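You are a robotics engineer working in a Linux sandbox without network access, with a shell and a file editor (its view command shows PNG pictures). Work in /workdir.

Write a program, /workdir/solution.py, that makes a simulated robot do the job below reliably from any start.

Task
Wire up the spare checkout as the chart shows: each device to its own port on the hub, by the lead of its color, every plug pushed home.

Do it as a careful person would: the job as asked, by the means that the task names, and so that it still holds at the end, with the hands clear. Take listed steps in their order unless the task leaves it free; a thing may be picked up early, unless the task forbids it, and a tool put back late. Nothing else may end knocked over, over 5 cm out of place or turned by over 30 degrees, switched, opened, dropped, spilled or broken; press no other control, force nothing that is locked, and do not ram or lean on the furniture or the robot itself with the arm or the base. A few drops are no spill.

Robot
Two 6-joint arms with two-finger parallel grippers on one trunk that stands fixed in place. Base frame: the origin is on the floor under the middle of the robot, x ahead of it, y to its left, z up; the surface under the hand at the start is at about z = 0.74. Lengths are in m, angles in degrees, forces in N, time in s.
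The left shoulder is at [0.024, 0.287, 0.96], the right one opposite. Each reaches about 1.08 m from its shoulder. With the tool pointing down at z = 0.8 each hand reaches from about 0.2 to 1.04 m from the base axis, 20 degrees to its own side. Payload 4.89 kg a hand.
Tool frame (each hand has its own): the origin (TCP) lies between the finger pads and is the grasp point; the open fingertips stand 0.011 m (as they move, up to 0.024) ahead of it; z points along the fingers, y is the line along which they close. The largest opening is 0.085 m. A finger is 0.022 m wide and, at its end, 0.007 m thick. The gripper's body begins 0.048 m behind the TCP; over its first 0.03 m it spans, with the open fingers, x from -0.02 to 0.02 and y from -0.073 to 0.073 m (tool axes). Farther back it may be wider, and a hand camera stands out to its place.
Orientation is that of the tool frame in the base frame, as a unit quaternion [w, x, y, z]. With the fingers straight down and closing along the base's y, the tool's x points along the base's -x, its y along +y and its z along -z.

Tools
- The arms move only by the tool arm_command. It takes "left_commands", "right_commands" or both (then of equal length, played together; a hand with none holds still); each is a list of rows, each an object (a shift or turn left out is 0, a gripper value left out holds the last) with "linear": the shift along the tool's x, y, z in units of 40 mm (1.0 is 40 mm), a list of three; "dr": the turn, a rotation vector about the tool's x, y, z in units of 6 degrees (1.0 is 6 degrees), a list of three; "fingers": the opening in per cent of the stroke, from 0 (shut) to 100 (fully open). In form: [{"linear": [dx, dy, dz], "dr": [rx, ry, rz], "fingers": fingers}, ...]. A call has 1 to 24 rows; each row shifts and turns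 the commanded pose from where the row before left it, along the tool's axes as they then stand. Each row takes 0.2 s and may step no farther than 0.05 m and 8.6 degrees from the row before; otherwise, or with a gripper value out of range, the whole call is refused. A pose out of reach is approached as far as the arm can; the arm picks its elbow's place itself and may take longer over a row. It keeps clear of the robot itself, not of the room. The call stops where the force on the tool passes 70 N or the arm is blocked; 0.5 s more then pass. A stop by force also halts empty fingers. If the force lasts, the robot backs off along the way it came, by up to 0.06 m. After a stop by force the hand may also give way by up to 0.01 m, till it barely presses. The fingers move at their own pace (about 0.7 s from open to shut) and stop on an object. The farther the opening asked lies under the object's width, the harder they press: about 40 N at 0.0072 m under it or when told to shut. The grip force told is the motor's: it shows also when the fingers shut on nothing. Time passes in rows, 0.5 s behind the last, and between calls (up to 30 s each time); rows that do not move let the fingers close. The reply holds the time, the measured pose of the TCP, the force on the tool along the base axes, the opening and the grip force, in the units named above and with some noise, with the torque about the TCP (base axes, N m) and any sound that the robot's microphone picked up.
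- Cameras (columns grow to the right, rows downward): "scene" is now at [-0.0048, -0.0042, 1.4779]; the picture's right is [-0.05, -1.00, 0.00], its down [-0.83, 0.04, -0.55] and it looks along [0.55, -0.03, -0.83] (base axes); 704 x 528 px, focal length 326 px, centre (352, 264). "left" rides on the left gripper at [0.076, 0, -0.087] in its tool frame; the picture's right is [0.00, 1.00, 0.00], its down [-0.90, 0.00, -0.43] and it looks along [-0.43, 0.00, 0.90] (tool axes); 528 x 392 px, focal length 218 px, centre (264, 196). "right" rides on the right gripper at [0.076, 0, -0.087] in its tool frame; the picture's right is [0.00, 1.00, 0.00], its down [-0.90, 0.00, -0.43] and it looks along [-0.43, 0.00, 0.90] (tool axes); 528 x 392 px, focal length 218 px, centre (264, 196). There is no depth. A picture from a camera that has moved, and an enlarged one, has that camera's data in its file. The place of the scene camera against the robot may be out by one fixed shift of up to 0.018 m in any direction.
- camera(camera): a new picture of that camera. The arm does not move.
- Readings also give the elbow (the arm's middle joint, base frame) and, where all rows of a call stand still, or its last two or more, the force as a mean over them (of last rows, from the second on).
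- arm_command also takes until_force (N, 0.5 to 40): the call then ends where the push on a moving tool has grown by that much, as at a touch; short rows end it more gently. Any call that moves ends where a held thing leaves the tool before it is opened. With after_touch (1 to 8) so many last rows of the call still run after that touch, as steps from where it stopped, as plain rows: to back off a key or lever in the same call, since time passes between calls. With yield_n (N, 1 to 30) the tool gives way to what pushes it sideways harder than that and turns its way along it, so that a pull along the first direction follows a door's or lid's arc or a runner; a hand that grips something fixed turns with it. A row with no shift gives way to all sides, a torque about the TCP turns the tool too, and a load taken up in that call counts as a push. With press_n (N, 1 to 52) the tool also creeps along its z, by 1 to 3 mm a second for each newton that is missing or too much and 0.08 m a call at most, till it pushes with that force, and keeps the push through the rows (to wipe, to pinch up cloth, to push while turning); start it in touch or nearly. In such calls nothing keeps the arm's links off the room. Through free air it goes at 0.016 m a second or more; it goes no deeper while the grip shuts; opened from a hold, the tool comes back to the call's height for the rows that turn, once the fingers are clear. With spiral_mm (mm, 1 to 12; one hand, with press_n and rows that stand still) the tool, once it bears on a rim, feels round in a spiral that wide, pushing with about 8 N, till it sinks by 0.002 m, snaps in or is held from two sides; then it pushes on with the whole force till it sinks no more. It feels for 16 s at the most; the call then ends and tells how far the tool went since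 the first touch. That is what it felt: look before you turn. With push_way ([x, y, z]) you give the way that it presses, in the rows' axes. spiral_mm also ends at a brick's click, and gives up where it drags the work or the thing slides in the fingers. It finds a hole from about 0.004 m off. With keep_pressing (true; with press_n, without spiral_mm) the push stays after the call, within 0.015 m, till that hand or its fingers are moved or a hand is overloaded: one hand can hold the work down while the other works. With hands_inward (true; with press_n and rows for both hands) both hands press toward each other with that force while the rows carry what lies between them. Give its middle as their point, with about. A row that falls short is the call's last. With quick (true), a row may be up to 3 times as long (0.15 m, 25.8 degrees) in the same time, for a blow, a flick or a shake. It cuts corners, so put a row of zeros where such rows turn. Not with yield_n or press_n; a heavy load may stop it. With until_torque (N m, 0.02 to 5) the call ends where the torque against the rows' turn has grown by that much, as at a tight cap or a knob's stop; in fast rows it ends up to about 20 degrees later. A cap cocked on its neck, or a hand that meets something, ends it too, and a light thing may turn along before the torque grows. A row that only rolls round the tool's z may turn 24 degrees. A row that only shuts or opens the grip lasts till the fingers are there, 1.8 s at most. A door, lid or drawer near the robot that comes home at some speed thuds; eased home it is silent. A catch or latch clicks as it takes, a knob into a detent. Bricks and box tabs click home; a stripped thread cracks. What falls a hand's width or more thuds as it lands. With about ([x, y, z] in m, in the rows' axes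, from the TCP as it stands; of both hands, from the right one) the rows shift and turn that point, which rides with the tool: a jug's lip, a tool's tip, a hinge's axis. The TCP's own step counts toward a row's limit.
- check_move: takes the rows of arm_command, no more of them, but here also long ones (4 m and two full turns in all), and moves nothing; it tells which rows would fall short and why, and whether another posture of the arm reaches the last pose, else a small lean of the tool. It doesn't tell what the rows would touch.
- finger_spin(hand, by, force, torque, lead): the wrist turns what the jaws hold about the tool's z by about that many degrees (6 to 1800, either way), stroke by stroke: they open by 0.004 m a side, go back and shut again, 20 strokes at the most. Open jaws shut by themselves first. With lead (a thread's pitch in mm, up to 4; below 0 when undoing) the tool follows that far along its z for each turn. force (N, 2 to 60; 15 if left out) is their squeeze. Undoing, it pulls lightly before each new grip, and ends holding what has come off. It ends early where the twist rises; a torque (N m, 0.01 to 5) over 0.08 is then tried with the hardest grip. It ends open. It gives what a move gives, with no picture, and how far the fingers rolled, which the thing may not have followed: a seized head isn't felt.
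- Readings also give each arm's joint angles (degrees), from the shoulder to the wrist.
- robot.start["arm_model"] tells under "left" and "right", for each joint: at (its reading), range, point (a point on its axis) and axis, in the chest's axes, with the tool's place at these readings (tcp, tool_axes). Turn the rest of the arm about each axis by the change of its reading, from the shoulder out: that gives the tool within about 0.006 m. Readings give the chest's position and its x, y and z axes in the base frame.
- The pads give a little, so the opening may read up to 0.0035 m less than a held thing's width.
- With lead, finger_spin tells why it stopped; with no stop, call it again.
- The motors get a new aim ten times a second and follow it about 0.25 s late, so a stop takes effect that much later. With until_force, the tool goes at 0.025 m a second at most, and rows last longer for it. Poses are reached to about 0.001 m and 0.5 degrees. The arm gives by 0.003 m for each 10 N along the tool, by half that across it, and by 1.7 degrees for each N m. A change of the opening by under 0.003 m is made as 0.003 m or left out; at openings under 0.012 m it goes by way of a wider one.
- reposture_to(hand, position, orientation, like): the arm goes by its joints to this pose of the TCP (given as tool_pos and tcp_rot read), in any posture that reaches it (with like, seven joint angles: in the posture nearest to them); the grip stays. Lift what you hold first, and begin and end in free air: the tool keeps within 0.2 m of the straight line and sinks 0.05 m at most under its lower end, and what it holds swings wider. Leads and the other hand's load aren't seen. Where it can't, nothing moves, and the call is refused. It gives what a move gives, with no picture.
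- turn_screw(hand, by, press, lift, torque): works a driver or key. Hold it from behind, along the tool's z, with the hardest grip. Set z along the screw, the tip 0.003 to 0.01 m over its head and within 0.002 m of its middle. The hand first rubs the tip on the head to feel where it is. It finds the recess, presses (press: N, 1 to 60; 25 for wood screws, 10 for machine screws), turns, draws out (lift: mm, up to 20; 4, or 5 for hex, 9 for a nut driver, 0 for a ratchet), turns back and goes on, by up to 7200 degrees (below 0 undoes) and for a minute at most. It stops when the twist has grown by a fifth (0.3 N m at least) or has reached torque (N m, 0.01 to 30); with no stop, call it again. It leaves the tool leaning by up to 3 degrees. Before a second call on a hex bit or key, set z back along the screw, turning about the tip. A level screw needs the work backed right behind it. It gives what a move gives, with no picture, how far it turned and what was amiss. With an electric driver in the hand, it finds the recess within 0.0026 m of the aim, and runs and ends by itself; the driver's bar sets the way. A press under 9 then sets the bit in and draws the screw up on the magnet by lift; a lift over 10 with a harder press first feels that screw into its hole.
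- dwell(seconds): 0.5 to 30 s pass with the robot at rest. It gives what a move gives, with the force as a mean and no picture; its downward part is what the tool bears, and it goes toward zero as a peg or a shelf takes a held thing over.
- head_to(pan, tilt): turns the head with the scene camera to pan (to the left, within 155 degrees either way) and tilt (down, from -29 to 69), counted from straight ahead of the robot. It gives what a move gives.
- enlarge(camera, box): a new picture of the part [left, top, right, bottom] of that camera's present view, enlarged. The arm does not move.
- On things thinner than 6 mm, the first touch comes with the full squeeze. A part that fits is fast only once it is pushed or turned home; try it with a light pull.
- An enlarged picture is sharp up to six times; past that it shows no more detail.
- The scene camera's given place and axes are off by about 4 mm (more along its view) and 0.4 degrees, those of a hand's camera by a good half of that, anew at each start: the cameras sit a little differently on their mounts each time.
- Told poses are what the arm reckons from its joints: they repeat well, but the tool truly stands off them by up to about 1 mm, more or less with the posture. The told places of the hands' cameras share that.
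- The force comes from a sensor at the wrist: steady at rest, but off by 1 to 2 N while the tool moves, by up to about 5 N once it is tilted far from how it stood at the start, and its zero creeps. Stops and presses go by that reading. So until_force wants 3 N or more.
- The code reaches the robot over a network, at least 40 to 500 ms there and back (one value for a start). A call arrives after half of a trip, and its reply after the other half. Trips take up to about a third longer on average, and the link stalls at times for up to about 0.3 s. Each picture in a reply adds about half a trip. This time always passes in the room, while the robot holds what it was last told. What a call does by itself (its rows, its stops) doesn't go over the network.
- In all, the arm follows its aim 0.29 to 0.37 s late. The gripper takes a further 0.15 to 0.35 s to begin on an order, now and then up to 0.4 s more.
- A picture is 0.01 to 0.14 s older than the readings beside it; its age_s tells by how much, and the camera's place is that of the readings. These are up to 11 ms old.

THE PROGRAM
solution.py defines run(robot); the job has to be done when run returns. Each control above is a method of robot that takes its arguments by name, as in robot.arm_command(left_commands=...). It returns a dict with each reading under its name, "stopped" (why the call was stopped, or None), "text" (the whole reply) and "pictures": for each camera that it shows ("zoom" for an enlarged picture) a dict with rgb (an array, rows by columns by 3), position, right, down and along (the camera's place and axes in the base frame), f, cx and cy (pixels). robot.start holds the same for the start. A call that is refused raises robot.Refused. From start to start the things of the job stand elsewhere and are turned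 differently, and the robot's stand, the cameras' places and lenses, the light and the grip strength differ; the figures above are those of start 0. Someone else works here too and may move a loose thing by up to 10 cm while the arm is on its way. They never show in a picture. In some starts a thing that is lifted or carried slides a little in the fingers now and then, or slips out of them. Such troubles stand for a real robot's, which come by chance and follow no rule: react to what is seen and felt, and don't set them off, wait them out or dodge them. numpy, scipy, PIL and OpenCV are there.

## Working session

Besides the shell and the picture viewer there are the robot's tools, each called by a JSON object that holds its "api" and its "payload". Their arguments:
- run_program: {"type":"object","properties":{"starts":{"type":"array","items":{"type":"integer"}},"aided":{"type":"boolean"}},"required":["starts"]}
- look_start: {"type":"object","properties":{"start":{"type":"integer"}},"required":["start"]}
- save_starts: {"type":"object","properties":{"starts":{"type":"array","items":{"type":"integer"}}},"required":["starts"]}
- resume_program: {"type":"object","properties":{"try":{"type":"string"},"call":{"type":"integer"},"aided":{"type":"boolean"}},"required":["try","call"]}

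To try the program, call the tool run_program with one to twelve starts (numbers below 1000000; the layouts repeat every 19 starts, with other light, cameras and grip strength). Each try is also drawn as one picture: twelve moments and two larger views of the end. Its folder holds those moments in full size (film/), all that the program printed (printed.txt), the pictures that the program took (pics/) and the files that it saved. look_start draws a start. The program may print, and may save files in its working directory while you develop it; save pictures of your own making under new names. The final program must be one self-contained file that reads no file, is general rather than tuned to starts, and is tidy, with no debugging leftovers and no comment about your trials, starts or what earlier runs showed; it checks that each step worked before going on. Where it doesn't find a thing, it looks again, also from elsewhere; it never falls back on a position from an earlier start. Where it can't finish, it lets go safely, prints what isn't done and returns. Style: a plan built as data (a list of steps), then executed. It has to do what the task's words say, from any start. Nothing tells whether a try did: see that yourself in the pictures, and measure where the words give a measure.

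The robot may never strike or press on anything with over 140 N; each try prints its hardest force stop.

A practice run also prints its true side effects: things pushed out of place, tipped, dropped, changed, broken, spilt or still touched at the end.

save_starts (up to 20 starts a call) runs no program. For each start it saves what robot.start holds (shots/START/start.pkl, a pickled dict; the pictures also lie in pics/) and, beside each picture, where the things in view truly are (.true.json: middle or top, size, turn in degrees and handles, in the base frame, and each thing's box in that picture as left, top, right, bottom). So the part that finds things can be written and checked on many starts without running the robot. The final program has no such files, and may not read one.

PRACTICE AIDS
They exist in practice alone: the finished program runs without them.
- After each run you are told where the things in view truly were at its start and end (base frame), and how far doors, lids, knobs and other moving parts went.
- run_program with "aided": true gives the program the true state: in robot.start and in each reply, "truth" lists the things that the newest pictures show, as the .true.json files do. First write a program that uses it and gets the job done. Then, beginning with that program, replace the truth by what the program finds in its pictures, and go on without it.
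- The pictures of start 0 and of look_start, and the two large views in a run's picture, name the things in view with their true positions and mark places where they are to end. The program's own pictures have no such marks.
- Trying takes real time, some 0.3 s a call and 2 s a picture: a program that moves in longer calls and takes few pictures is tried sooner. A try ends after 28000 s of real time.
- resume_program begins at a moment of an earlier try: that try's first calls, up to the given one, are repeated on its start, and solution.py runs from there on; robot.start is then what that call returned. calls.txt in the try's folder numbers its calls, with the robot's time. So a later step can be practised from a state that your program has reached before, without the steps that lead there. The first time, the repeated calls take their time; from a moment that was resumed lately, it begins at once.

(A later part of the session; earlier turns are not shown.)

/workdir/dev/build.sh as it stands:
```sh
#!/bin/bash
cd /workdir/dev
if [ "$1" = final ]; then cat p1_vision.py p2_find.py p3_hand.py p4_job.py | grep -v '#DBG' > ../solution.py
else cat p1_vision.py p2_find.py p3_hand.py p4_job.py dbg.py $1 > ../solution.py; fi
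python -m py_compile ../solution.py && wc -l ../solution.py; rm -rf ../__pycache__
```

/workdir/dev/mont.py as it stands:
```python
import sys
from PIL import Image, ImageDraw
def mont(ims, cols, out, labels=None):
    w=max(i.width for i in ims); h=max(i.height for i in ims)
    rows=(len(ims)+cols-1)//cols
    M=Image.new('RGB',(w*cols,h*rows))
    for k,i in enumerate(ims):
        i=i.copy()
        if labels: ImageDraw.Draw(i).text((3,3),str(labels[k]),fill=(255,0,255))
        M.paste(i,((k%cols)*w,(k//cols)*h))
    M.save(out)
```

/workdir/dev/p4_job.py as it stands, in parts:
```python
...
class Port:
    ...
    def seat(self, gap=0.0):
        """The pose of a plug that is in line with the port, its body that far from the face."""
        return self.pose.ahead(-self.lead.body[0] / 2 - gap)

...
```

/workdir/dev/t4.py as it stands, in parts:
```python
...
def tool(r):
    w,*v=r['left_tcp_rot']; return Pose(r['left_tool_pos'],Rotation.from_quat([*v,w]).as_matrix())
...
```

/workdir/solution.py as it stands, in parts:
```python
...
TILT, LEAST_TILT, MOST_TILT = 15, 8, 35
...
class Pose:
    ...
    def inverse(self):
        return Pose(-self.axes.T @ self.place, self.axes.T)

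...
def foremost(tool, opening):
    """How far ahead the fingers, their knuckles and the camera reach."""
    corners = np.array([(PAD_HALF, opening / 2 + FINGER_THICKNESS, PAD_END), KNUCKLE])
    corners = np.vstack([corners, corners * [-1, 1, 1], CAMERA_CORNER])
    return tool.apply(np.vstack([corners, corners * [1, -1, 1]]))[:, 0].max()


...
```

```bash
cd /workdir; sed -n 420,760p solution.py
```

```text
    aside = np.abs(square[..., 1]) > 0.008
    weights = 2 + 20 * np.all(np.abs(square) < 0.013, axis=-1)
    track = trace_cord(view, colour, plug)
    for count, spot in enumerate(track):
        along = 0.028 + count * TRACE_STEP
        cord, foreign = (view.sample(layer, spot.apply(square)) for layer in (own, others))
        if along > 0.042 and (cord * ~aside).max(1).mean() > 0.7:
            spots.append((along + np.mean(weights * (foreign + cord * aside)), spot, along))
    return [(spot, along) for _, spot, along in sorted(spots, key=lambda spot: spot[0])]


def find_crossings(view, centre, half):
    """For each pair of colours, the points where the first lies in a gap of the second, and thus on top of it."""
    grid = level_grid(centre, half, TABLE_Z + CORD_THICKNESS)
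    seen = {colour: view.sample(view.mask(colour), grid) > 0.5 for colour in LEADS}
    gaps = {}
    for colour in LEADS:
        pieces, count = ndimage.label(seen[colour], np.ones((3, 3)))
        pieces[np.bincount(pieces.ravel())[pieces] < 40] = 0
        lowest = ndimage.minimum_filter(np.where(pieces, pieces, count + 1), 15)
        gaps[colour] = ndimage.maximum_filter(pieces, 15) > lowest
    return {(top, below): grid[seen[top] & gaps[below]] for top, below in itertools.permutations(LEADS, 2)}


# ---------------------------------------------------------------- a hand

def zoom_box(size, pixel, zoom):
    """The part of a picture to enlarge so that the pixel is as near its middle as may be."""
    extent = np.round(size / zoom)
    corner = np.clip(np.round(pixel - extent / 2), 0, size - extent)
    return [int(edge) for edge in (*corner, *(corner + extent))]


class Hand:
    """One arm with its gripper and its camera."""

    def __init__(self, robot, side):
        self.robot, self.side = robot, side
        self.tint, self.offset = np.ones(3), np.zeros(3)
        self.rest = leaning(PARK_PLACE * [1, 1 if side == 'left' else -1, 1], 0)
        self.note(robot.start)

    def note(self, reply):
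        scalar, *vector = reply[f'{self.side}_tcp_rot']
        self.pose = Pose(reply[f'{self.side}_tool_pos'], Rotation.from_quat([*vector, scalar]).as_matrix())
        self.force = np.array(reply[f'{self.side}_ft_force'])
        self.opening = reply[f'{self.side}_opening']
        return reply

    def rows(self, target, count):
        change = self.pose.to(target)
        poses = [Pose.step(change * k / count) for k in range(count + 1)]
        steps = [before.to(after) for before, after in zip(poses, poses[1:])]
        return [{'linear': (step[:3] / 0.04).tolist(), 'dr': (step[3:] / 6).tolist()} for step in steps]

    def send(self, rows, **options):
        for first in range(0, len(rows), 24):
            reply = self.note(self.robot.arm_command(**{f'{self.side}_commands': rows[first:first + 24]}, **options))
            if reply['stopped']:
                break
        return reply

    def glide(self, target, speed=FREE_SPEED, **options):
        """Go straight by as much as lies between the tool and the target."""
        change = self.pose.to(target)
        seconds = max(np.linalg.norm(change[:3]) / speed, np.linalg.norm(change[3:]) / TURN_SPEED, ROW_SECONDS)
        return self.send(self.rows(target, int(np.ceil(seconds / ROW_SECONDS))), **options)

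    def nudge(self, shift, speed=FREE_SPEED, **options):
        return self.glide(self.pose.shifted(shift), speed, **options)

    def move(self, target, speed=FREE_SPEED):
        """Go straight to the target and check that the tool got there."""
        for _ in range(3):
            stopped = self.glide(target, speed)['stopped']
            if stopped:
                raise Trouble(f'the {self.side} hand {stopped}')
            if self.is_at(target):
                return
        raise Trouble(f'the {self.side} hand does not reach {target.place.round(3)}')

    def is_at(self, target):
        miss = self.pose.to(target)
        return np.linalg.norm(miss[:3]) < 0.0025 and np.linalg.norm(miss[3:]) < 1.5

    def rise_to(self, z, speed=FREE_SPEED):
        if self.pose.place[2] < z - 0.002:
            self.move(self.pose.shifted(UP * (z - self.pose.place[2])), speed)

    def feel_for_hole(self, way):
        return self.send([{'linear': [0, 0, 0]}], press_n=10, spiral_mm=4, push_way=(way @ self.pose.axes).tolist())

    def reaches(self, target):
        reply = self.robot.check_move(**{f'{self.side}_commands': self.rows(target, 1)})
        return f'{self.side} hand would fall short' not in reply

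    def open_to(self, opening):
        if abs(self.opening - opening) > 0.002:
            self.send([{'fingers': float(np.clip(100 * opening / STROKE, 0, 100))}])

    def picture(self, box):
        self.note(self.robot.dwell(seconds=0.5))
        return self.robot.enlarge(camera=self.side, box=list(box))['pictures']['zoom']

    def look(self, place, zoom):
        """A view from where the hand is, enlarged about that place."""
        local = CAMERA_AXES @ (self.pose.inverse().apply(place) - CAMERA_PLACE)
        pixel = HAND_PICTURE / 2 + HAND_FOCAL * local[:2] / local[2]
        return View(self.picture(zoom_box(HAND_PICTURE, pixel, zoom)), self.tint, self.offset)


def grip_pose(plug, tilt, height):
    """The tool's pose with the pads' ends astride the plug's middle, their lowest corner at that height."""
    tool = Pose.level(plug.place, plug.yaw) @ leaning((0, 0, 0), tilt)
    tool = tool.shifted(-PAD_END * tool.axes[:, 2])
    lowest = tool.apply([[-PAD_HALF, 0, PAD_END], [PAD_HALF, 0, PAD_END]])[:, 2].min()
    return tool.shifted(UP * (height - lowest))


def foremost(tool, opening):
    """How far ahead the fingers, their knuckles and the camera reach."""
    corners = np.array([(PAD_HALF, opening / 2 + FINGER_THICKNESS, PAD_END), KNUCKLE])
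    corners = np.vstack([corners, corners * [-1, 1, 1], CAMERA_CORNER])
    return tool.apply(np.vstack([corners, corners * [1, -1, 1]]))[:, 0].max()


# ---------------------------------------------------------------- the job

@dataclass(eq=False)
class Port:
    """A socket, the hand that serves it, and where the plug meant for it was last seen."""
    colour: str
    owner: str
    pose: Pose
    hand: Hand = None
    plug: Pose = None
    entered: bool = False
    wired: bool = False

    def __str__(self):
        return f'the {self.colour} port of the {self.owner}'

    @property
    def lead(self):
        return LEADS[self.colour]

    def seat(self, gap=0.0):
        """The pose of a plug that is in line with the port, its body that far from the face."""
        return self.pose.ahead(-self.lead.body[0] / 2 - gap)

    def gap(self, plug):
        return -self.seat().to(plug)[0]


class Checkout:
    """What is known of the checkout, and the steps that wire it up. A step that fails raises Trouble."""

    def __init__(self, robot):
        self.robot = robot
        self.hands = [Hand(robot, side) for side in ('left', 'right')]
        self.ports = []
        self.scene_error = np.zeros(3)
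        self.crossings = []
        self.holding = None

    @property
    def face_x(self):
        return np.median([port.pose.place[0] for port in self.ports])

    def partner(self, port):
        return next(other for other in self.ports if other.colour == port.colour and other is not port)

    # ------------------------------------------------------------ keeping the hands out of the way

    def park(self, hand):
        if hand.is_at(hand.rest):
            return
        if self.ports and hand.pose.place[2] < PARK_PLACE[2] - 0.05:
            self.stand_back(hand, hand.pose.place[1])
        hand.rise_to(PARK_PLACE[2])
        hand.move(hand.rest)

    def stand_back(self, hand, y):
        """Hold the hand upright and open, high over the strip of table in front of the devices."""
        hand.rise_to(CARRY_Z + 0.04)
        hand.move(leaning([self.face_x - 0.1, y, TABLE_Z + 0.21], 0))
        hand.open_to(STROKE)

    def take_turn(self, hand):
        """Park the other hand, and bring this one in from where it is parked."""
        for other in self.hands:
            if other is not hand:
                self.park(other)
        if hand.is_at(hand.rest):
            hand.move(leaning([self.face_x - 0.1, hand.rest.place[1] / 2, PARK_PLACE[2] - 0.07], 0))

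    def let_go(self):
        """Set down whatever is still held, and lift the hands clear."""
        for hand in self.hands:
            hand.note(self.robot.dwell(seconds=0.5))
        if self.holding and not self.holding.entered and self.holding.hand.opening > 0.001:
            hand = self.holding.hand
            back = min(0.0, self.face_x - 0.08 - hand.pose.place[0])
            hand.nudge(np.array([back, 0, 0]), FEEL_SPEED, until_force=25)
            hand.nudge(UP * (TABLE_Z + PAD_END - hand.pose.place[2]), FEEL_SPEED, until_force=4)
            hand.nudge(UP * 0.001)
        self.release()
        for hand in self.hands:
            hand.rise_to(CARRY_Z + 0.04, CARRY_SPEED)

    def release(self):
        if self.holding:
            hand, self.holding = self.holding.hand, None
            hand.open_to(max(hand.opening + GRIP_PLAY + 0.002, PINCH_OPENING))

    def has_room(self, tool, opening):
        """Whether a hand at that pose stays clear of the devices and of the plugs that stick out of them."""
        sticking = [port.seat(gap).place for port in self.ports if port.entered for gap in (0, 0.015, 0.03)]
        local = tool.inverse().apply(np.reshape(sticking, (-1, 3)))
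        touching = np.all(np.abs(local[:, :2]) < (PAD_HALF + 0.012, opening / 2 + 0.022), axis=1)
        return foremost(tool, opening) < self.face_x - 0.002 and not touching.any()

    # ------------------------------------------------------------ finding the ports

    def scene_view(self, centre, zoom):
        whole = self.robot.camera(camera='scene')['pictures']['scene']
        view = View(whole, np.ones(3))
        box = zoom_box(view.size, view.project(centre), zoom)
        picture = self.robot.enlarge(camera='scene', box=box)['pictures']['zoom']
        return View(dict(picture, position=picture['position'] - self.scene_error), table_tint(picture))

    def views_of_the_row(self):
        yield self.scene_view(WORK_CENTRE, 2.0)
        for share in (0.4, -0.4):
            yield self.scene_view(WORK_CENTRE + [0, share * WORK_HALF[1], 0], 3.2)
        for hand in self.hands:
            hand.move(Pose(hand.rest.place * [1, 0.4, 1], leaning((0, 0, 0), 10).axes))
            picture = hand.picture((0, 0, *HAND_PICTURE.tolist()))
            hand.move(hand.rest)
            yield View(picture, table_tint(picture))

    def find_ports(self):
        """Find the two frames of each colour; the hub's four are those that stand closest together."""
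        found = {colour: [] for colour in LEADS}
        for view in self.views_of_the_row():
            frames = find_frames(view, WORK_CENTRE, WORK_HALF)
            row_x = np.median([place[0] for places in frames.values() for place in places[:2]] or [np.inf])
            for colour, places in frames.items():
                for place in places:
                    fresh = all(abs(place[1] - known[1]) > 0.06 for known in found[colour])
                    if fresh and abs(place[0] - row_x) < 0.012 and len(found[colour]) < 2:
                        found[colour].append(place)
            if all(len(places) == 2 for places in found.values()):
                break
        else:
            raise Trouble('not all of the ports are to be seen')
        hub = min(itertools.product(*found.values()), key=lambda places: np.ptp(np.array(places)[:, 1]))
        middle = np.mean(list(found.values()), axis=(0, 1))
        self.ports = [Port(colour, 'hub' if place is on_hub else 'device', Pose.level(place),
                           self.hands[0 if np.mean(places, axis=0)[1] > middle[1] else 1])
                      for (colour, places), on_hub in zip(found.items(), hub) for place in places]
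        self.ports.sort(key=lambda port: -port.pose.place[1])

    def calibrate(self, hand):
        """Balance the hand camera's colours on the table, and find its place from the open fingers."""
        self.take_turn(hand)
        hand.open_to(STROKE)
        middle = np.mean([port.pose.place[1] for port in self.ports if port.hand is hand])
        for sideways in (0, 0.08, -0.08):
            hand.move(leaning([self.face_x - 0.13, middle + sideways, TABLE_Z + 0.075], 0))
            picture = hand.picture(FINGER_BOX)
            hand.tint = table_tint(picture)
            hand.offset, matched = camera_offset(picture, hand.tint)
            if matched > 0.7:
                return
        raise Trouble(f'the {hand.side} camera does not show the fingers clearly')

    def view_of_port(self, port, back):
        hand = port.hand
        self.take_turn(hand)
        hand.rise_to(port.pose.place[2] + 0.04)
        hand.move(port.pose @ leaning([-back, 0, 0.04], TILT))
        hand.open_to(STROKE)
        return hand.look(port.pose.place, 4.0)

    def measure(self, port):
        """Fix a port's pose from close by, with the camera that will guide the plug into it."""
        for back in (0.07, 0.09):
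            view = self.view_of_port(port, back)
            for place in find_frames(view, port.pose.place, (0.04, 0.04))[port.colour][:2]:
                pose, matched = fit_port(view, port.colour, Pose.level(place), [0.004] * 3 + [0.01, 0.01, 1], 0.002)
                if matched > 0.8:
                    error, port.pose = port.pose.place - pose.place, pose
                    self.scene_error += error
                    for other in self.ports[self.ports.index(port) + 1:]:
                        other.pose = other.pose.shifted(-error)
                    return
        raise Trouble(f'{port} does not show clearly')

    # ------------------------------------------------------------ finding the plugs

    def loose_plugs(self, view, colour):
        """Rough poses of the plugs of that colour that are in no port, from left to right."""
        ports = [port for port in self.ports if port.colour == colour]
        centre = np.array([self.face_x - 0.165, np.mean([port.pose.place[1] for port in ports])])
        plugs = []
        for plug, score in find_plugs(view, colour, centre, (0.15, 0.35)):
            if not any(port.entered and np.linalg.norm(
                    view.on_level(view.project(plug.place), port.pose.place[2]) - port.seat().place) < 0.025
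                    for port in ports):
                plugs.append((plug, score))
        wanted = sum(not port.entered for port in ports)
        return sorted((plug for plug, _ in plugs[:wanted]), key=lambda plug: -plug.place[1])

    def allot(self, view, colour):
        """Give the left plug to the left port, so that the lead is not crossed. Tell whether all were seen."""
        ports = [port for port in self.ports if port.colour == colour and not port.entered]
        plugs = self.loose_plugs(view, colour)
        if len(plugs) == len(ports):
            for port, plug in zip(ports, plugs):
                port.plug = plug
        return plugs

    def find_leads(self):
        for hand in self.hands:
            self.park(hand)
        view = self.scene_view([self.face_x - 0.1, np.mean([port.pose.place[1] for port in self.ports]), TABLE_Z], 1.9)
        for colour in LEADS:
            self.allot(view, colour)
        self.crossings = []
        for hand in self.hands:
            centre = [self.face_x - 0.17, np.mean([port.pose.place[1] for port in self.ports if port.hand is hand])]
            self.crossings.append(find_crossings(self.scene_view([*centre, TABLE_Z], 3.3), centre, (0.15, 0.3)))

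    def pinned(self, port, colour):
        """How much a cord of that colour lies on the port's lead, near the plug meant for the port."""
        distances = [np.linalg.norm(seen[colour, port.colour] - port.plug.place, axis=1) for seen in self.crossings]
        return max((np.sum(np.exp(-(apart / 0.13) ** 2)) / 40 for apart in distances), default=0.0)

    def views_of_the_leads(self, port):
        hand = port.hand
```

```bash
cd /workdir; sed -n 760,1113p solution.py
```

```text
        hand = port.hand
        y = np.mean([(other.plug or other.pose).place[1] for other in (port, self.partner(port)) if not other.entered])
        for sideways in (0, 0.1, -0.1):
            self.stand_back(hand, y + sideways)
            yield hand.look([self.face_x - 0.12, y, TABLE_Z], 1.0)
        self.park(hand)
        view = self.scene_view([self.face_x - 0.1, y, TABLE_Z], 2.0)
        self.take_turn(hand)
        yield view

    def spot_plug(self, port):
        """Find the plug for a port afresh, looking from further places while one of its lead is hidden."""
        wanted, fallback = 1 + (not self.partner(port).entered), None
        for view in self.views_of_the_leads(port):
            plugs = self.allot(view, port.colour)
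            if len(plugs) == wanted:
                return port.plug
            fallback = plugs[0] if plugs else fallback
        if fallback is None:
            raise Trouble(f'no loose {port.colour} plug is to be seen')
        return fallback

    def examine(self, port, rough):
        """The exact pose of a lying plug, from just above it."""
        hand, colour = port.hand, port.colour
        yaw = rough.yaw if abs(rough.yaw) < 45 else 0
        above = Pose.level(np.minimum(rough.place, [self.face_x - 0.055, np.inf, np.inf]), yaw)
        poses = [grip_pose(above, tilt, HOVER_Z) for tilt in (TILT, LEAST_TILT, 0, -10, -20)]
        hover = next((pose for pose in poses if hand.reaches(pose)), None)
        if hover is None:
            raise Trouble(f'the {colour} plug is out of reach')
        hand.open_to(0.05)
        hand.move(hover)
        view = hand.look(rough.place, 3.2)
        guesses = find_plugs(view, colour, rough.place, (0.025, 0.025))
        if not guesses:
            raise Cramped(f'the {colour} plug does not lie flat where it was seen')
        plug, matched = fit_plug(view, colour, guesses[0][0], [0.005, 0.005, 0.002, 4, 4, 10], 0.005)
        if matched < 0.6 or abs(plug.rise) > 20:
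            raise Cramped(f'the {colour} plug does not lie flat')
        if covered(view, colour, plug) > 0.08:
            raise Cramped(f'another cord lies on the {colour} plug')
        return plug

    # ------------------------------------------------------------ handling a plug

    def lower(self, hand, low, opening):
        """Bring the fingers down from above the wired plugs, feeling for anything in their way."""
        hand.rise_to(low.place[2] + 0.015)
        hand.move(low.shifted(UP * max(HOVER_Z + PAD_END - 0.008 - low.place[2], 0.022)))
        hand.open_to(opening)
        if hand.glide(low, FEEL_SPEED, until_force=5)['stopped']:
            hand.nudge(UP * 0.001)
        if hand.pose.place[2] - low.place[2] > 0.006:
            raise Cramped('something lies in the way of the fingers')

    def grip(self, port, plug, low):
        """Shut the fingers on a plug's sides, above any cord that lies by it. Give its pose in the hand."""
        hand, width = port.hand, port.lead.body[1]
        self.lower(hand, low, width + GRIP_PLAY)
        for _ in range(2):
            hand.open_to(0)
            self.holding = port
            if abs(hand.opening - width) < 0.0013:
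                return self.sight_in_hand(port, hand.pose.inverse() @ plug)
            if hand.opening < width / 2:
                raise Trouble(f'the {port.colour} plug is no longer where it was seen')
            hand.open_to(width + GRIP_PLAY)
            self.holding = None
            if hand.pose.place[2] - low.place[2] > 0.002:
                break
            hand.nudge(UP * CORD_THICKNESS)
        raise Cramped(f'the fingers do not shut on the {port.colour} plug alone')

    def pick(self, port):
        """Take the loose plug meant for the port. Give its pose in the hand."""
        plug = self.examine(port, self.spot_plug(port))
        bottom = max(TABLE_Z, plug.place[2] - port.lead.body[2] / 2 - 0.001) + 0.0012
        poses = [grip_pose(plug, tilt + plug.rise, bottom) for tilt in (TILT, 12, LEAST_TILT + 1, 22, 0, -12)]
        poses = [pose for pose in poses if self.has_room(pose, port.lead.body[1] + GRIP_PLAY)]
        low = next((pose for pose in poses if port.hand.reaches(pose)), None)
        if low is None:
            raise Cramped(f'the hand has no room at the {port.colour} plug')
        return self.grip(port, plug, low)

    def sight_in_hand(self, port, held):
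        """Where the plug now sits in the hand; it may have slid or swung between the pads."""
        hand, colour = port.hand, port.colour
        expected = hand.pose @ held
        view = hand.look(expected.place, 4.5)
        guess = Pose.level(expected.place, expected.yaw) @ Pose.step([0, 0, 0, 0, -expected.rise, 0])
        best, most = None, 0.0
        for swing, slide in itertools.product((0, -15, 15), (0, -0.006, 0.006)):
            plug, matched = fit_plug(view, colour, guess @ Pose.step([slide, 0, 0, 0, swing, 0]),
                                     [0.004, 0.002, 0.003, 1, 8, 1.5], 0.004, held=True)
            if matched > most:
                best, most = plug, matched
            if most > 0.8:
                break
        if most < 0.55:
            raise Trouble(f'the {colour} plug does not show between the fingers')
        if covered(view, colour, best) > 0.08:
            raise Cramped(f'another cord is caught in the fingers with the {colour} plug')
        return hand.pose.inverse() @ best

    def require_good_hold(self, port, held):
        tool = port.seat() @ held.inverse()
        if foremost(tool, port.hand.opening) > port.pose.place[0] + 0.002 or not LEAST_TILT - 2 < -tool.rise < MOST_TILT:
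            raise Trouble(f'the {port.colour} plug has to be taken anew to go into its port')

    def carry(self, port, held):
        """Take the plug over the cords, and hold it before its port."""
        hand = port.hand

        def bring(plug):
            hand.move(plug @ held.inverse(), CARRY_SPEED)
            if hand.opening < 0.008:
                raise Trouble('the plug has slipped out of the fingers')

        for plug in (hand.pose @ held, port.seat(0.04)):
            bring(plug.shifted(UP * (CARRY_Z - plug.place[2])))
        self.require_good_hold(port, held)
        bring(port.seat(port.lead.tip + 0.012))

    def line_up(self, port, held):
        """Hold the plug in line with the port, its tip just short of it."""
        hand = port.hand
        for _ in range(3):
            before, held = held, self.sight_in_hand(port, held)
            self.require_good_hold(port, held)
            hand.move(port.seat(port.lead.tip + 0.005) @ held.inverse(), CARRY_SPEED)
            change = before.to(held)
            if np.linalg.norm(change[:3]) < 0.0015 and np.linalg.norm(change[3:]) < 2.5:
                break
        return held

    def push(self, port, held):
        """Push in small steps, giving way sideways, until the plug snaps home or will go no further."""
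        hand, axes = port.hand, port.pose.axes
        unloaded, steps_left, searched = hand.force, 40, False
        while steps_left:
            tip = port.pose.inverse().apply((hand.pose @ held).ahead(port.lead.body[0] / 2 + port.lead.tip).place)
            load = (hand.force - unloaded) @ axes
            on_rim = -load[0] > JAM_PUSH and tip[0] < 0.0005
            if -load[0] > MOST_PUSH or (on_rim and searched):
                break
            if on_rim:
                reply, searched = hand.feel_for_hole(axes[:, 0]), True
            else:
                aside = -0.6 * tip[1:] if tip[0] < -0.002 else SIDE_GIVE * load[1:]
                reply = hand.nudge(axes @ np.r_[PUSH_STEP, aside])
                if reply['stopped']:
                    break
            steps_left = min(steps_left - 1, 2 if 'snap' in reply.get('heard', '') else np.inf)
        for _ in range(6):
            push = (unloaded - hand.force) @ axes[:, 0]
            if push < 6:
                break
            hand.nudge(-ARM_GIVE * (push - 2) * axes[:, 0], PUSH_STEP / ROW_SECONDS)
        return tip[0] > 0.002

    def sight_in_port(self, view, port):
        """The pose of the plug that sits in the port, or None."""
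        fits = [fit_plug(view, port.colour, port.seat(gap), [0.004, 0.001, 0.0001, 1, 2, 2], 0.003)
                for gap in (port.lead.tip / 2, 0)]
        plug, matched = max(fits, key=lambda fit: fit[1])
        return plug if matched > 0.55 else None

    def press_home(self, port, held):
        """Push the plug in, let go, and see that it has stayed home."""
        hand = port.hand
        port.entered = self.push(port, held)
        if not port.entered:
            raise Trouble(f'the plug does not enter {port}')
        self.release()
        plug = self.sight_in_port(hand.look(port.seat().place, 4.0), port)
        hand.rise_to(CARRY_Z + 0.04, CARRY_SPEED)
        port.wired = plug is not None and port.gap(plug) < SEATED_GAP
        if not port.wired:
            raise Trouble(f'the plug is not home in {port}')

    # ------------------------------------------------------------ the steps at a port

    def connect(self, port):
        """Bring a plug of the port's colour to it and push it home; push again one that is not quite home."""
        self.take_turn(port.hand)
        plug = self.check(port) if port.entered else None
        if port.wired:
            return
        if plug is None:
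            held = self.pick(port)
            self.carry(port, held)
            held = self.line_up(port, held)
        else:
            held = self.grip(port, plug, grip_pose(plug, TILT, plug.place[2] - 0.008))
        self.press_home(port, held)

    def pinch_cord(self, port, plug):
        """Take a plug's cord where it lies free. Give that place, and how far along the cord it is."""
        hand, behind = port.hand, plug.ahead(-0.07).place
        self.stand_back(hand, behind[1])
        view = hand.look(behind, 1.3)
        for spot, along in free_spots(view, port.colour, plug):
            poses = [grip_pose(spot, tilt, TABLE_Z) for tilt in (0, TILT)]
            if all(self.has_room(pose, 0.04) for pose in poses) and hand.reaches(poses[0]):
                break
        else:
            raise Trouble(f'the {port.colour} cord does not lie free anywhere')
        self.lower(hand, poses[0], PINCH_OPENING)
        hand.nudge(UP * 0.0007)
        hand.open_to(0)
        self.holding = port
        if not 0.0005 < hand.opening < CORD_THICKNESS + 0.001:
            raise Trouble(f'the fingers do not shut on the {port.colour} cord alone')
        return spot, along

    def draw_out(self, port):
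        """Pull a cramped plug by its cord till it lies where the cord lay free."""
        if port.entered:
            return
        hand, plug, partner = port.hand, self.spot_plug(port), self.partner(port)
        spot, along = self.pinch_cord(port, plug)
        hand.nudge(UP * 0.015, CARRY_SPEED)
        ways = [unit((spot.place - plug.place) * [1, 1, 0]), -spot.axes[:, 0]]
        for pull, way in itertools.product(np.arange(along, 0, -0.015), ways):
            end = hand.pose.shifted(pull * way)
            taut = partner.entered and np.linalg.norm(end.place - partner.seat().place) > CORD_LENGTH + 0.01 - along
            if not taut and self.has_room(end, PINCH_OPENING) and hand.reaches(end):
                hand.glide(end, FEEL_SPEED, until_force=5)
                break
        self.let_go()

    def check(self, port):
        """Look whether the port's plug is home. Give the pose of the plug that sits in it, if any."""
        sightings = (self.sight_in_port(self.view_of_port(port, back), port) for back in (0.065, 0.045, 0.09))
        plug = next((plug for plug in sightings if plug is not None), None)
        port.entered = plug is not None
        port.wired = port.entered and port.gap(plug) < SEATED_GAP
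        return plug


# ---------------------------------------------------------------- the plan

Step = namedtuple('Step', 'action subjects')


def cord_course(plugs):
    """About where a cord runs between two plugs: a curve of its length that leaves both of them straight."""
    ends = np.array([plug.ahead(-0.026).place[:2] for plug in plugs])
    ways = np.array([plug.axes[:2, 0] for plug in plugs])
    share = np.linspace(0, 1, 60)[:, None]
    weights = [1, 3, 3, 1] * share ** [0, 1, 2, 3] * (1 - share) ** [3, 2, 1, 0]
    courses = [weights @ [ends[0], *(ends - bulge * ways), ends[1]] for bulge in np.arange(0, 0.3, 0.005)]
    return min(courses, key=lambda course: abs(np.linalg.norm(np.diff(course, axis=0), axis=1).sum() - CORD_LENGTH))


def nearness(first, second, scale):
    """1 for two sets of points that meet, falling toward 0 as they lie farther apart than scale."""
    return np.exp(-(cdist(first, second).min() / scale) ** 2)


def wiring_order(job):
    """The order in which the fewest plugs get buried under other cords, and the fewest cords get hooked."""
    wired = frozenset(port for port in job.ports if port.wired)
    if any(port.plug is None for port in set(job.ports) - wired):
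        return sorted((port for port in job.ports if not port.wired), key=lambda port: port.plug is None)
    course = functools.cache(cord_course)
    seats = {port: port.seat() for port in job.ports}

    def risk(port, done):
        plugs = {end: seats[end] if end in done else end.plug for end in job.ports}
        partner = job.partner(port)
        tail = course((port.plug, plugs[partner]))[:25]
        way = np.linspace(port.plug.place[:2], seats[port].place[:2], 30)
        travel = np.ptp(way[:, 1])
        total = 0.0
        if partner not in done:
            total += 5 * travel * np.exp(-((job.face_x - partner.plug.place[0]) / 0.06) ** 2)
        for colour in set(LEADS) - {port.colour}:
            ends = [end for end in job.ports if end.colour == colour]
            cord = course(tuple(plugs[end] for end in ends))
            if done.isdisjoint(ends):
                on_top = 1.5 * job.pinned(port, colour)
            else:
                on_top = nearness(cord, tail, 0.015)
                total += nearness(cord, way[:1], 0.03)
            passed = any(way[:, 1].min() < plugs[end].place[1] < way[:, 1].max() for end in ends)
            total += on_top * (0.5 * max(passed, nearness(cord, way, 0.015)) + 2 * travel)
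        return total

    @functools.cache
    def best(done, last_hand):
        choices = []
        for port in job.ports:
            if port not in done:
                cost, rest = best(done | {port}, port.hand)
                choices.append((cost + risk(port, done) + 0.03 * (port.hand is not last_hand), [port, *rest]))
        return min(choices, key=lambda choice: choice[0], default=(0.0, []))

    return best(wired, None)[1]


def search_plan(job):
    return [Step(job.park, [hand]) for hand in job.hands] + [Step(job.find_ports, [])]


def survey_plan(job):
    plan = []
    for hand in job.hands:
        plan.append(Step(job.calibrate, [hand]))
        plan += [Step(job.measure, [port]) for port in job.ports if port.hand is hand]
    return plan + [Step(job.find_leads, [])]


def wiring_plan(job):
    plan = [Step(job.connect, [port]) for port in wiring_order(job)]
    return plan + [Step(job.check, [port]) for port in job.ports]


def execute(job, plan):
    """Run the steps, and tell whether all worked. One that fails is tried again, a cramped plug drawn out first."""
    queue, complete = deque((step, ATTEMPTS) for step in plan), True
    while queue:
        step, attempts = queue.popleft()
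        try:
            step.action(*step.subjects)
        except (Trouble, job.robot.Refused) as trouble:
            print(f'{step.action.__name__}: {trouble}')
            with contextlib.suppress(Trouble, job.robot.Refused):
                job.let_go()
            if attempts == 1:
                complete = False
                continue
            queue.appendleft((step, attempts - 1))
            if isinstance(trouble, Cramped):
                queue.appendleft((Step(job.draw_out, step.subjects), 1))
    return complete


def run(robot):
    job = Checkout(robot)
    if execute(job, search_plan(job)) and execute(job, survey_plan(job)):
        for _ in range(ROUNDS):
            execute(job, wiring_plan(job))
            if all(port.wired for port in job.ports):
                break
    execute(job, [Step(job.park, [hand]) for hand in job.hands])
    missing = [str(port) for port in job.ports if not port.wired]
    if not job.ports:
        print('Not done: the ports were not found, so nothing is wired.')
    elif missing:
        print('Not done: no plug is home in ' + ', '.join(missing) + '.')
    else:
        print('Done: all eight plugs are home.')
```

```bash
cd /workdir; awk 'length>120{print FILENAME": "FNR": "length}' solution.py; grep -n -i 'dbg\|debug\|trial\|start [0-9]\|truth\|open(' solution.py; python - <<'E'
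import ast,re,collections
src=open('solution.py').read()
t=ast.parse(src)
names=collections.Counter(re.findall(r'[A-Za-z_]\w*',src))
for n in ast.walk(t):
    if isinstance(n,(ast.FunctionDef,ast.ClassDef)) and names[n.name]<2: print('unused def',n.name)
    if isinstance(n,ast.Name) and isinstance(n.ctx,ast.Store) and names[n.id]<2: print('unused name',n.id,n.lineno)
    if isinstance(n,(ast.Import,ast.ImportFrom)):
        for a in n.names:
            if names[a.asname or a.name]<2: print('unused import',a.name)
    if isinstance(n,ast.Attribute) and isinstance(n.ctx,ast.Store) and names[n.attr]<2: print('unused attr',n.attr)
# locals unused
for f in ast.walk(t):
    if isinstance(f,ast.FunctionDef):
        st={n.id for n in ast.walk(f) if isinstance(n,ast.Name) and isinstance(n.ctx,ast.Store)}|{a.arg for a in f.args.args}
        ld={n.id for n in ast.walk(f) if isinstance(n,ast.Name) and isinstance(n.ctx,ast.Load)}
        if st-ld-{'_'}: print(f.name,st-ld-{'_'})
E
grep -n 'DBG' dev/p*.py | cut -c1-170; ls; ls start0 start0/pics
```

```text
solution.py: 867: 121
297:        def misses(trial):
298:            seen = view.project((guess @ Pose.step(trial * spread)).apply(points))
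301:        def cost(trial):
302:            miss = misses(trial) / scale
303:            return np.r_[0.5 * np.sign(miss) * np.sqrt(np.log1p(miss ** 2)), trial]
unused def run
unused def __matmul__
unused def __str__
lower {'self'}
sight_in_hand {'self'}
require_good_hold {'self'}
push {'self'}
sight_in_port {'self'}
dev/p1_vision.py:160:        self.raw, self.source = picture['rgb'], (picture, tint, offset)  #DBG
dev/p1_vision.py:309:    dbg_fit(view, pose, points, edges, clear, matched)  #DBG
dev/p2_find.py:99:    DBG['track'] = track  #DBG
dev/p3_hand.py:38:                dbg('  stopped:', reply['stopped'][:110], self.pose, self.force)  #DBG
dev/p4_job.py:150:            dbg('calibrate', hand.side, hand.offset * 1e3, matched, hand.tint, pic='fingers')  #DBG
dev/p4_job.py:169:                dbg('port', port, pose, matched, pic='port')  #DBG
dev/p4_job.py:190:        dbg('  loose', colour, plugs)  #DBG
dev/p4_job.py:213:        dbg('crossings', [{k: len(v) for k, v in c.items() if len(v)} for c in self.crossings])  #DBG
dev/p4_job.py:236:            dbg(None, pic='overview', view=view)  #DBG
dev/p4_job.py:258:            dbg('examine failed', pic='examine', view=view)  #DBG
dev/p4_job.py:261:        dbg('examine', colour, plug, matched, covered(view, colour, plug), pic='examine')  #DBG
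dev/p4_job.py:277:        dbg('  down', low.to(hand.pose) * [1e3, 1e3, 1e3, 1, 1, 1], hand.force)  #DBG
dev/p4_job.py:288:            dbg('  shut', hand.opening, hand.force)  #DBG
dev/p4_job.py:323:                dbg('  in hand', expected.to(plug) * [1e3, 1e3, 1e3, 1, 1, 1], matched, pic='in hand')  #DBG
dev/p4_job.py:327:            dbg(None, pic='in hand?', view=view)  #DBG
dev/p4_job.py:329:        if covered(view, colour, best) > 0.005: dbg('  covered', covered(view, colour, best))  #DBG
dev/p4_job.py:372:            dbg('    tip', tip * 1e3, load)  #DBG
dev/p4_job.py:378:                dbg('  spiral', reply['stopped'], reply['text'][:400].replace('\n', ' '))  #DBG
dev/p4_job.py:384:            if reply.get('heard'): dbg('    heard', reply.get('heard'), load)  #DBG
dev/p4_job.py:388:            dbg('    ease', (hand.force - unloaded) @ axes, hand.pose)  #DBG
dev/p4_job.py:399:        dbg('  in port', port, port.seat().to(plug) * [1e3, 1e3, 1e3, 1, 1, 1], matched, pic='in port')  #DBG
dev/p4_job.py:441:            dbg_track(view, DBG['track'], None); dbg('  no spot', pic='track', view=view)  #DBG
dev/p4_job.py:443:        dbg_track(view, DBG['track'], spot); dbg('  spot', spot, along, pic='track', view=view)  #DBG
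dev/p4_job.py:448:        dbg('  pinch', hand.opening, hand.force)  #DBG
dev/p4_job.py:465:                dbg('  pull', pull, way)  #DBG
dev/p4_job.py:537:    done, text = wired, []  #DBG
dev/p4_job.py:538:    for port in best(done, None)[1]: text.append(f'{port.colour[0]}{port.owner[0]} {risk(port, done):.2f}'); done |= {port}  #DBG
dev/p4_job.py:539:    dbg('  order', *text)  #DBG
dev/p4_job.py:565:        dbg('STEP', step.action.__name__, *[getattr(subject, 'side', subject) for subject in step.subjects], attempts)  #DBG
dev/p4_job.py:570:            dbg('TROUBLE', trouble)  #DBG
dev/p4_job.py:584:    DBG['robot'] = robot  #DBG
dev
pics
runs
shots
solution.py
start0
start0:
pics

start0/pics:
000_left.json
000_left.png
000_right.json
000_right.png
000_scene.json
000_scene.png
```

View /workdir/start0/pics/000_scene.png

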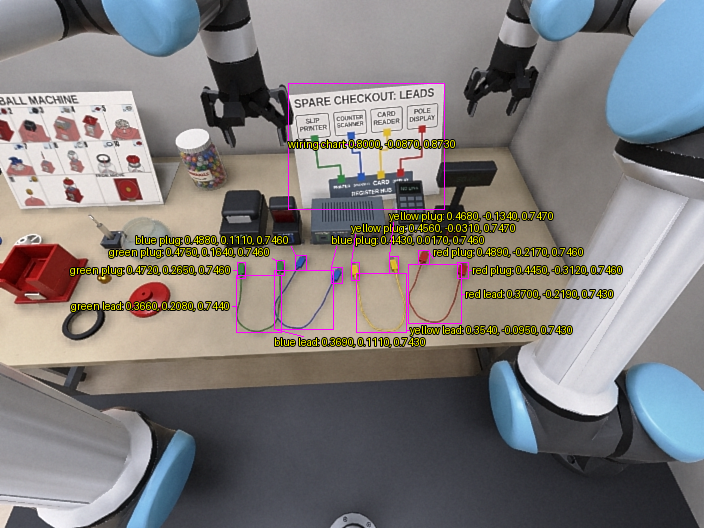

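```bash
cd /workdir/dev; cat sub.py; python - <<'E'
p='p4_job.py'
s=open(p).read()
old="""        tool = port.seat() @ held.inverse()
        if foremost(tool, port.hand.opening) > port.pose.place[0] + 0.002 or not LEAST_TILT - 2 < -tool.rise < MOST_TILT:
"""
new="""        tool = port.seat() @ held.inverse()
        touches_face = foremost(tool, port.hand.opening) > port.pose.place[0] + 0.002
        if touches_face or not LEAST_TILT - 2 < -tool.rise < MOST_TILT:
"""
assert s.count(old)==1
open(p,'w').write(s.replace(old,new))
E
./build.sh final; cd ..; awk 'length>120' solution.py; cp solution.py dev/final_v1.py; ls shots | tr '\n' ' '; ls shots/1 shots/1/pics; cat dev/pics.py
```

```text
def sub(f,a,b,n=1):
    s=open(f).read(); assert s.count(a)>=1,(f,a); assert n!=1 or s.count(a)==1,(f,a,s.count(a)); open(f,'w').write(s.replace(a,b))
def between(f,a,b,new):
    s=open(f).read(); i=s.index(a); j=s.index(b,i) if b else len(s); open(f,'w').write(s[:i]+new+s[j:])
1114 ../solution.py
0 1 10 11 12 13 14 15 16 17 18 2 3 4 5 6 7 8 9 shots/1:
pics
start.pkl

shots/1/pics:
000_left.json
000_left.png
000_left.true.json
000_right.json
000_right.png
000_right.true.json
000_scene.json
000_scene.png
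000_scene.true.json
import sys,glob; sys.path.insert(0,'/workdir/dev')
from mont import *
# usage: pics.py cols scale run:idx,idx ...
cols,scale=int(sys.argv[1]),float(sys.argv[2]); ims=[];labels=[]
for a in sys.argv[3:]:
    run,idx=a.split(':')
    for i in idx.split(','):
        if i=='end': f=sorted(glob.glob(f'/workdir/runs/{run}/film/*.png'))[-1]; im=Image.open(f).convert('RGB').crop((150,60,470,270)).resize((528,346),Image.LANCZOS)
        else: f=glob.glob(f'/workdir/runs/{run}/dbg/{int(i):03d}_*.jpg')[0]; im=Image.open(f)
        ims.append(im.resize((int(im.width*scale),int(im.height*scale)),Image.LANCZOS)); labels.append(run+' '+f.split('/')[-1])
mont(ims,cols,'/workdir/dev/a.png',labels)
```

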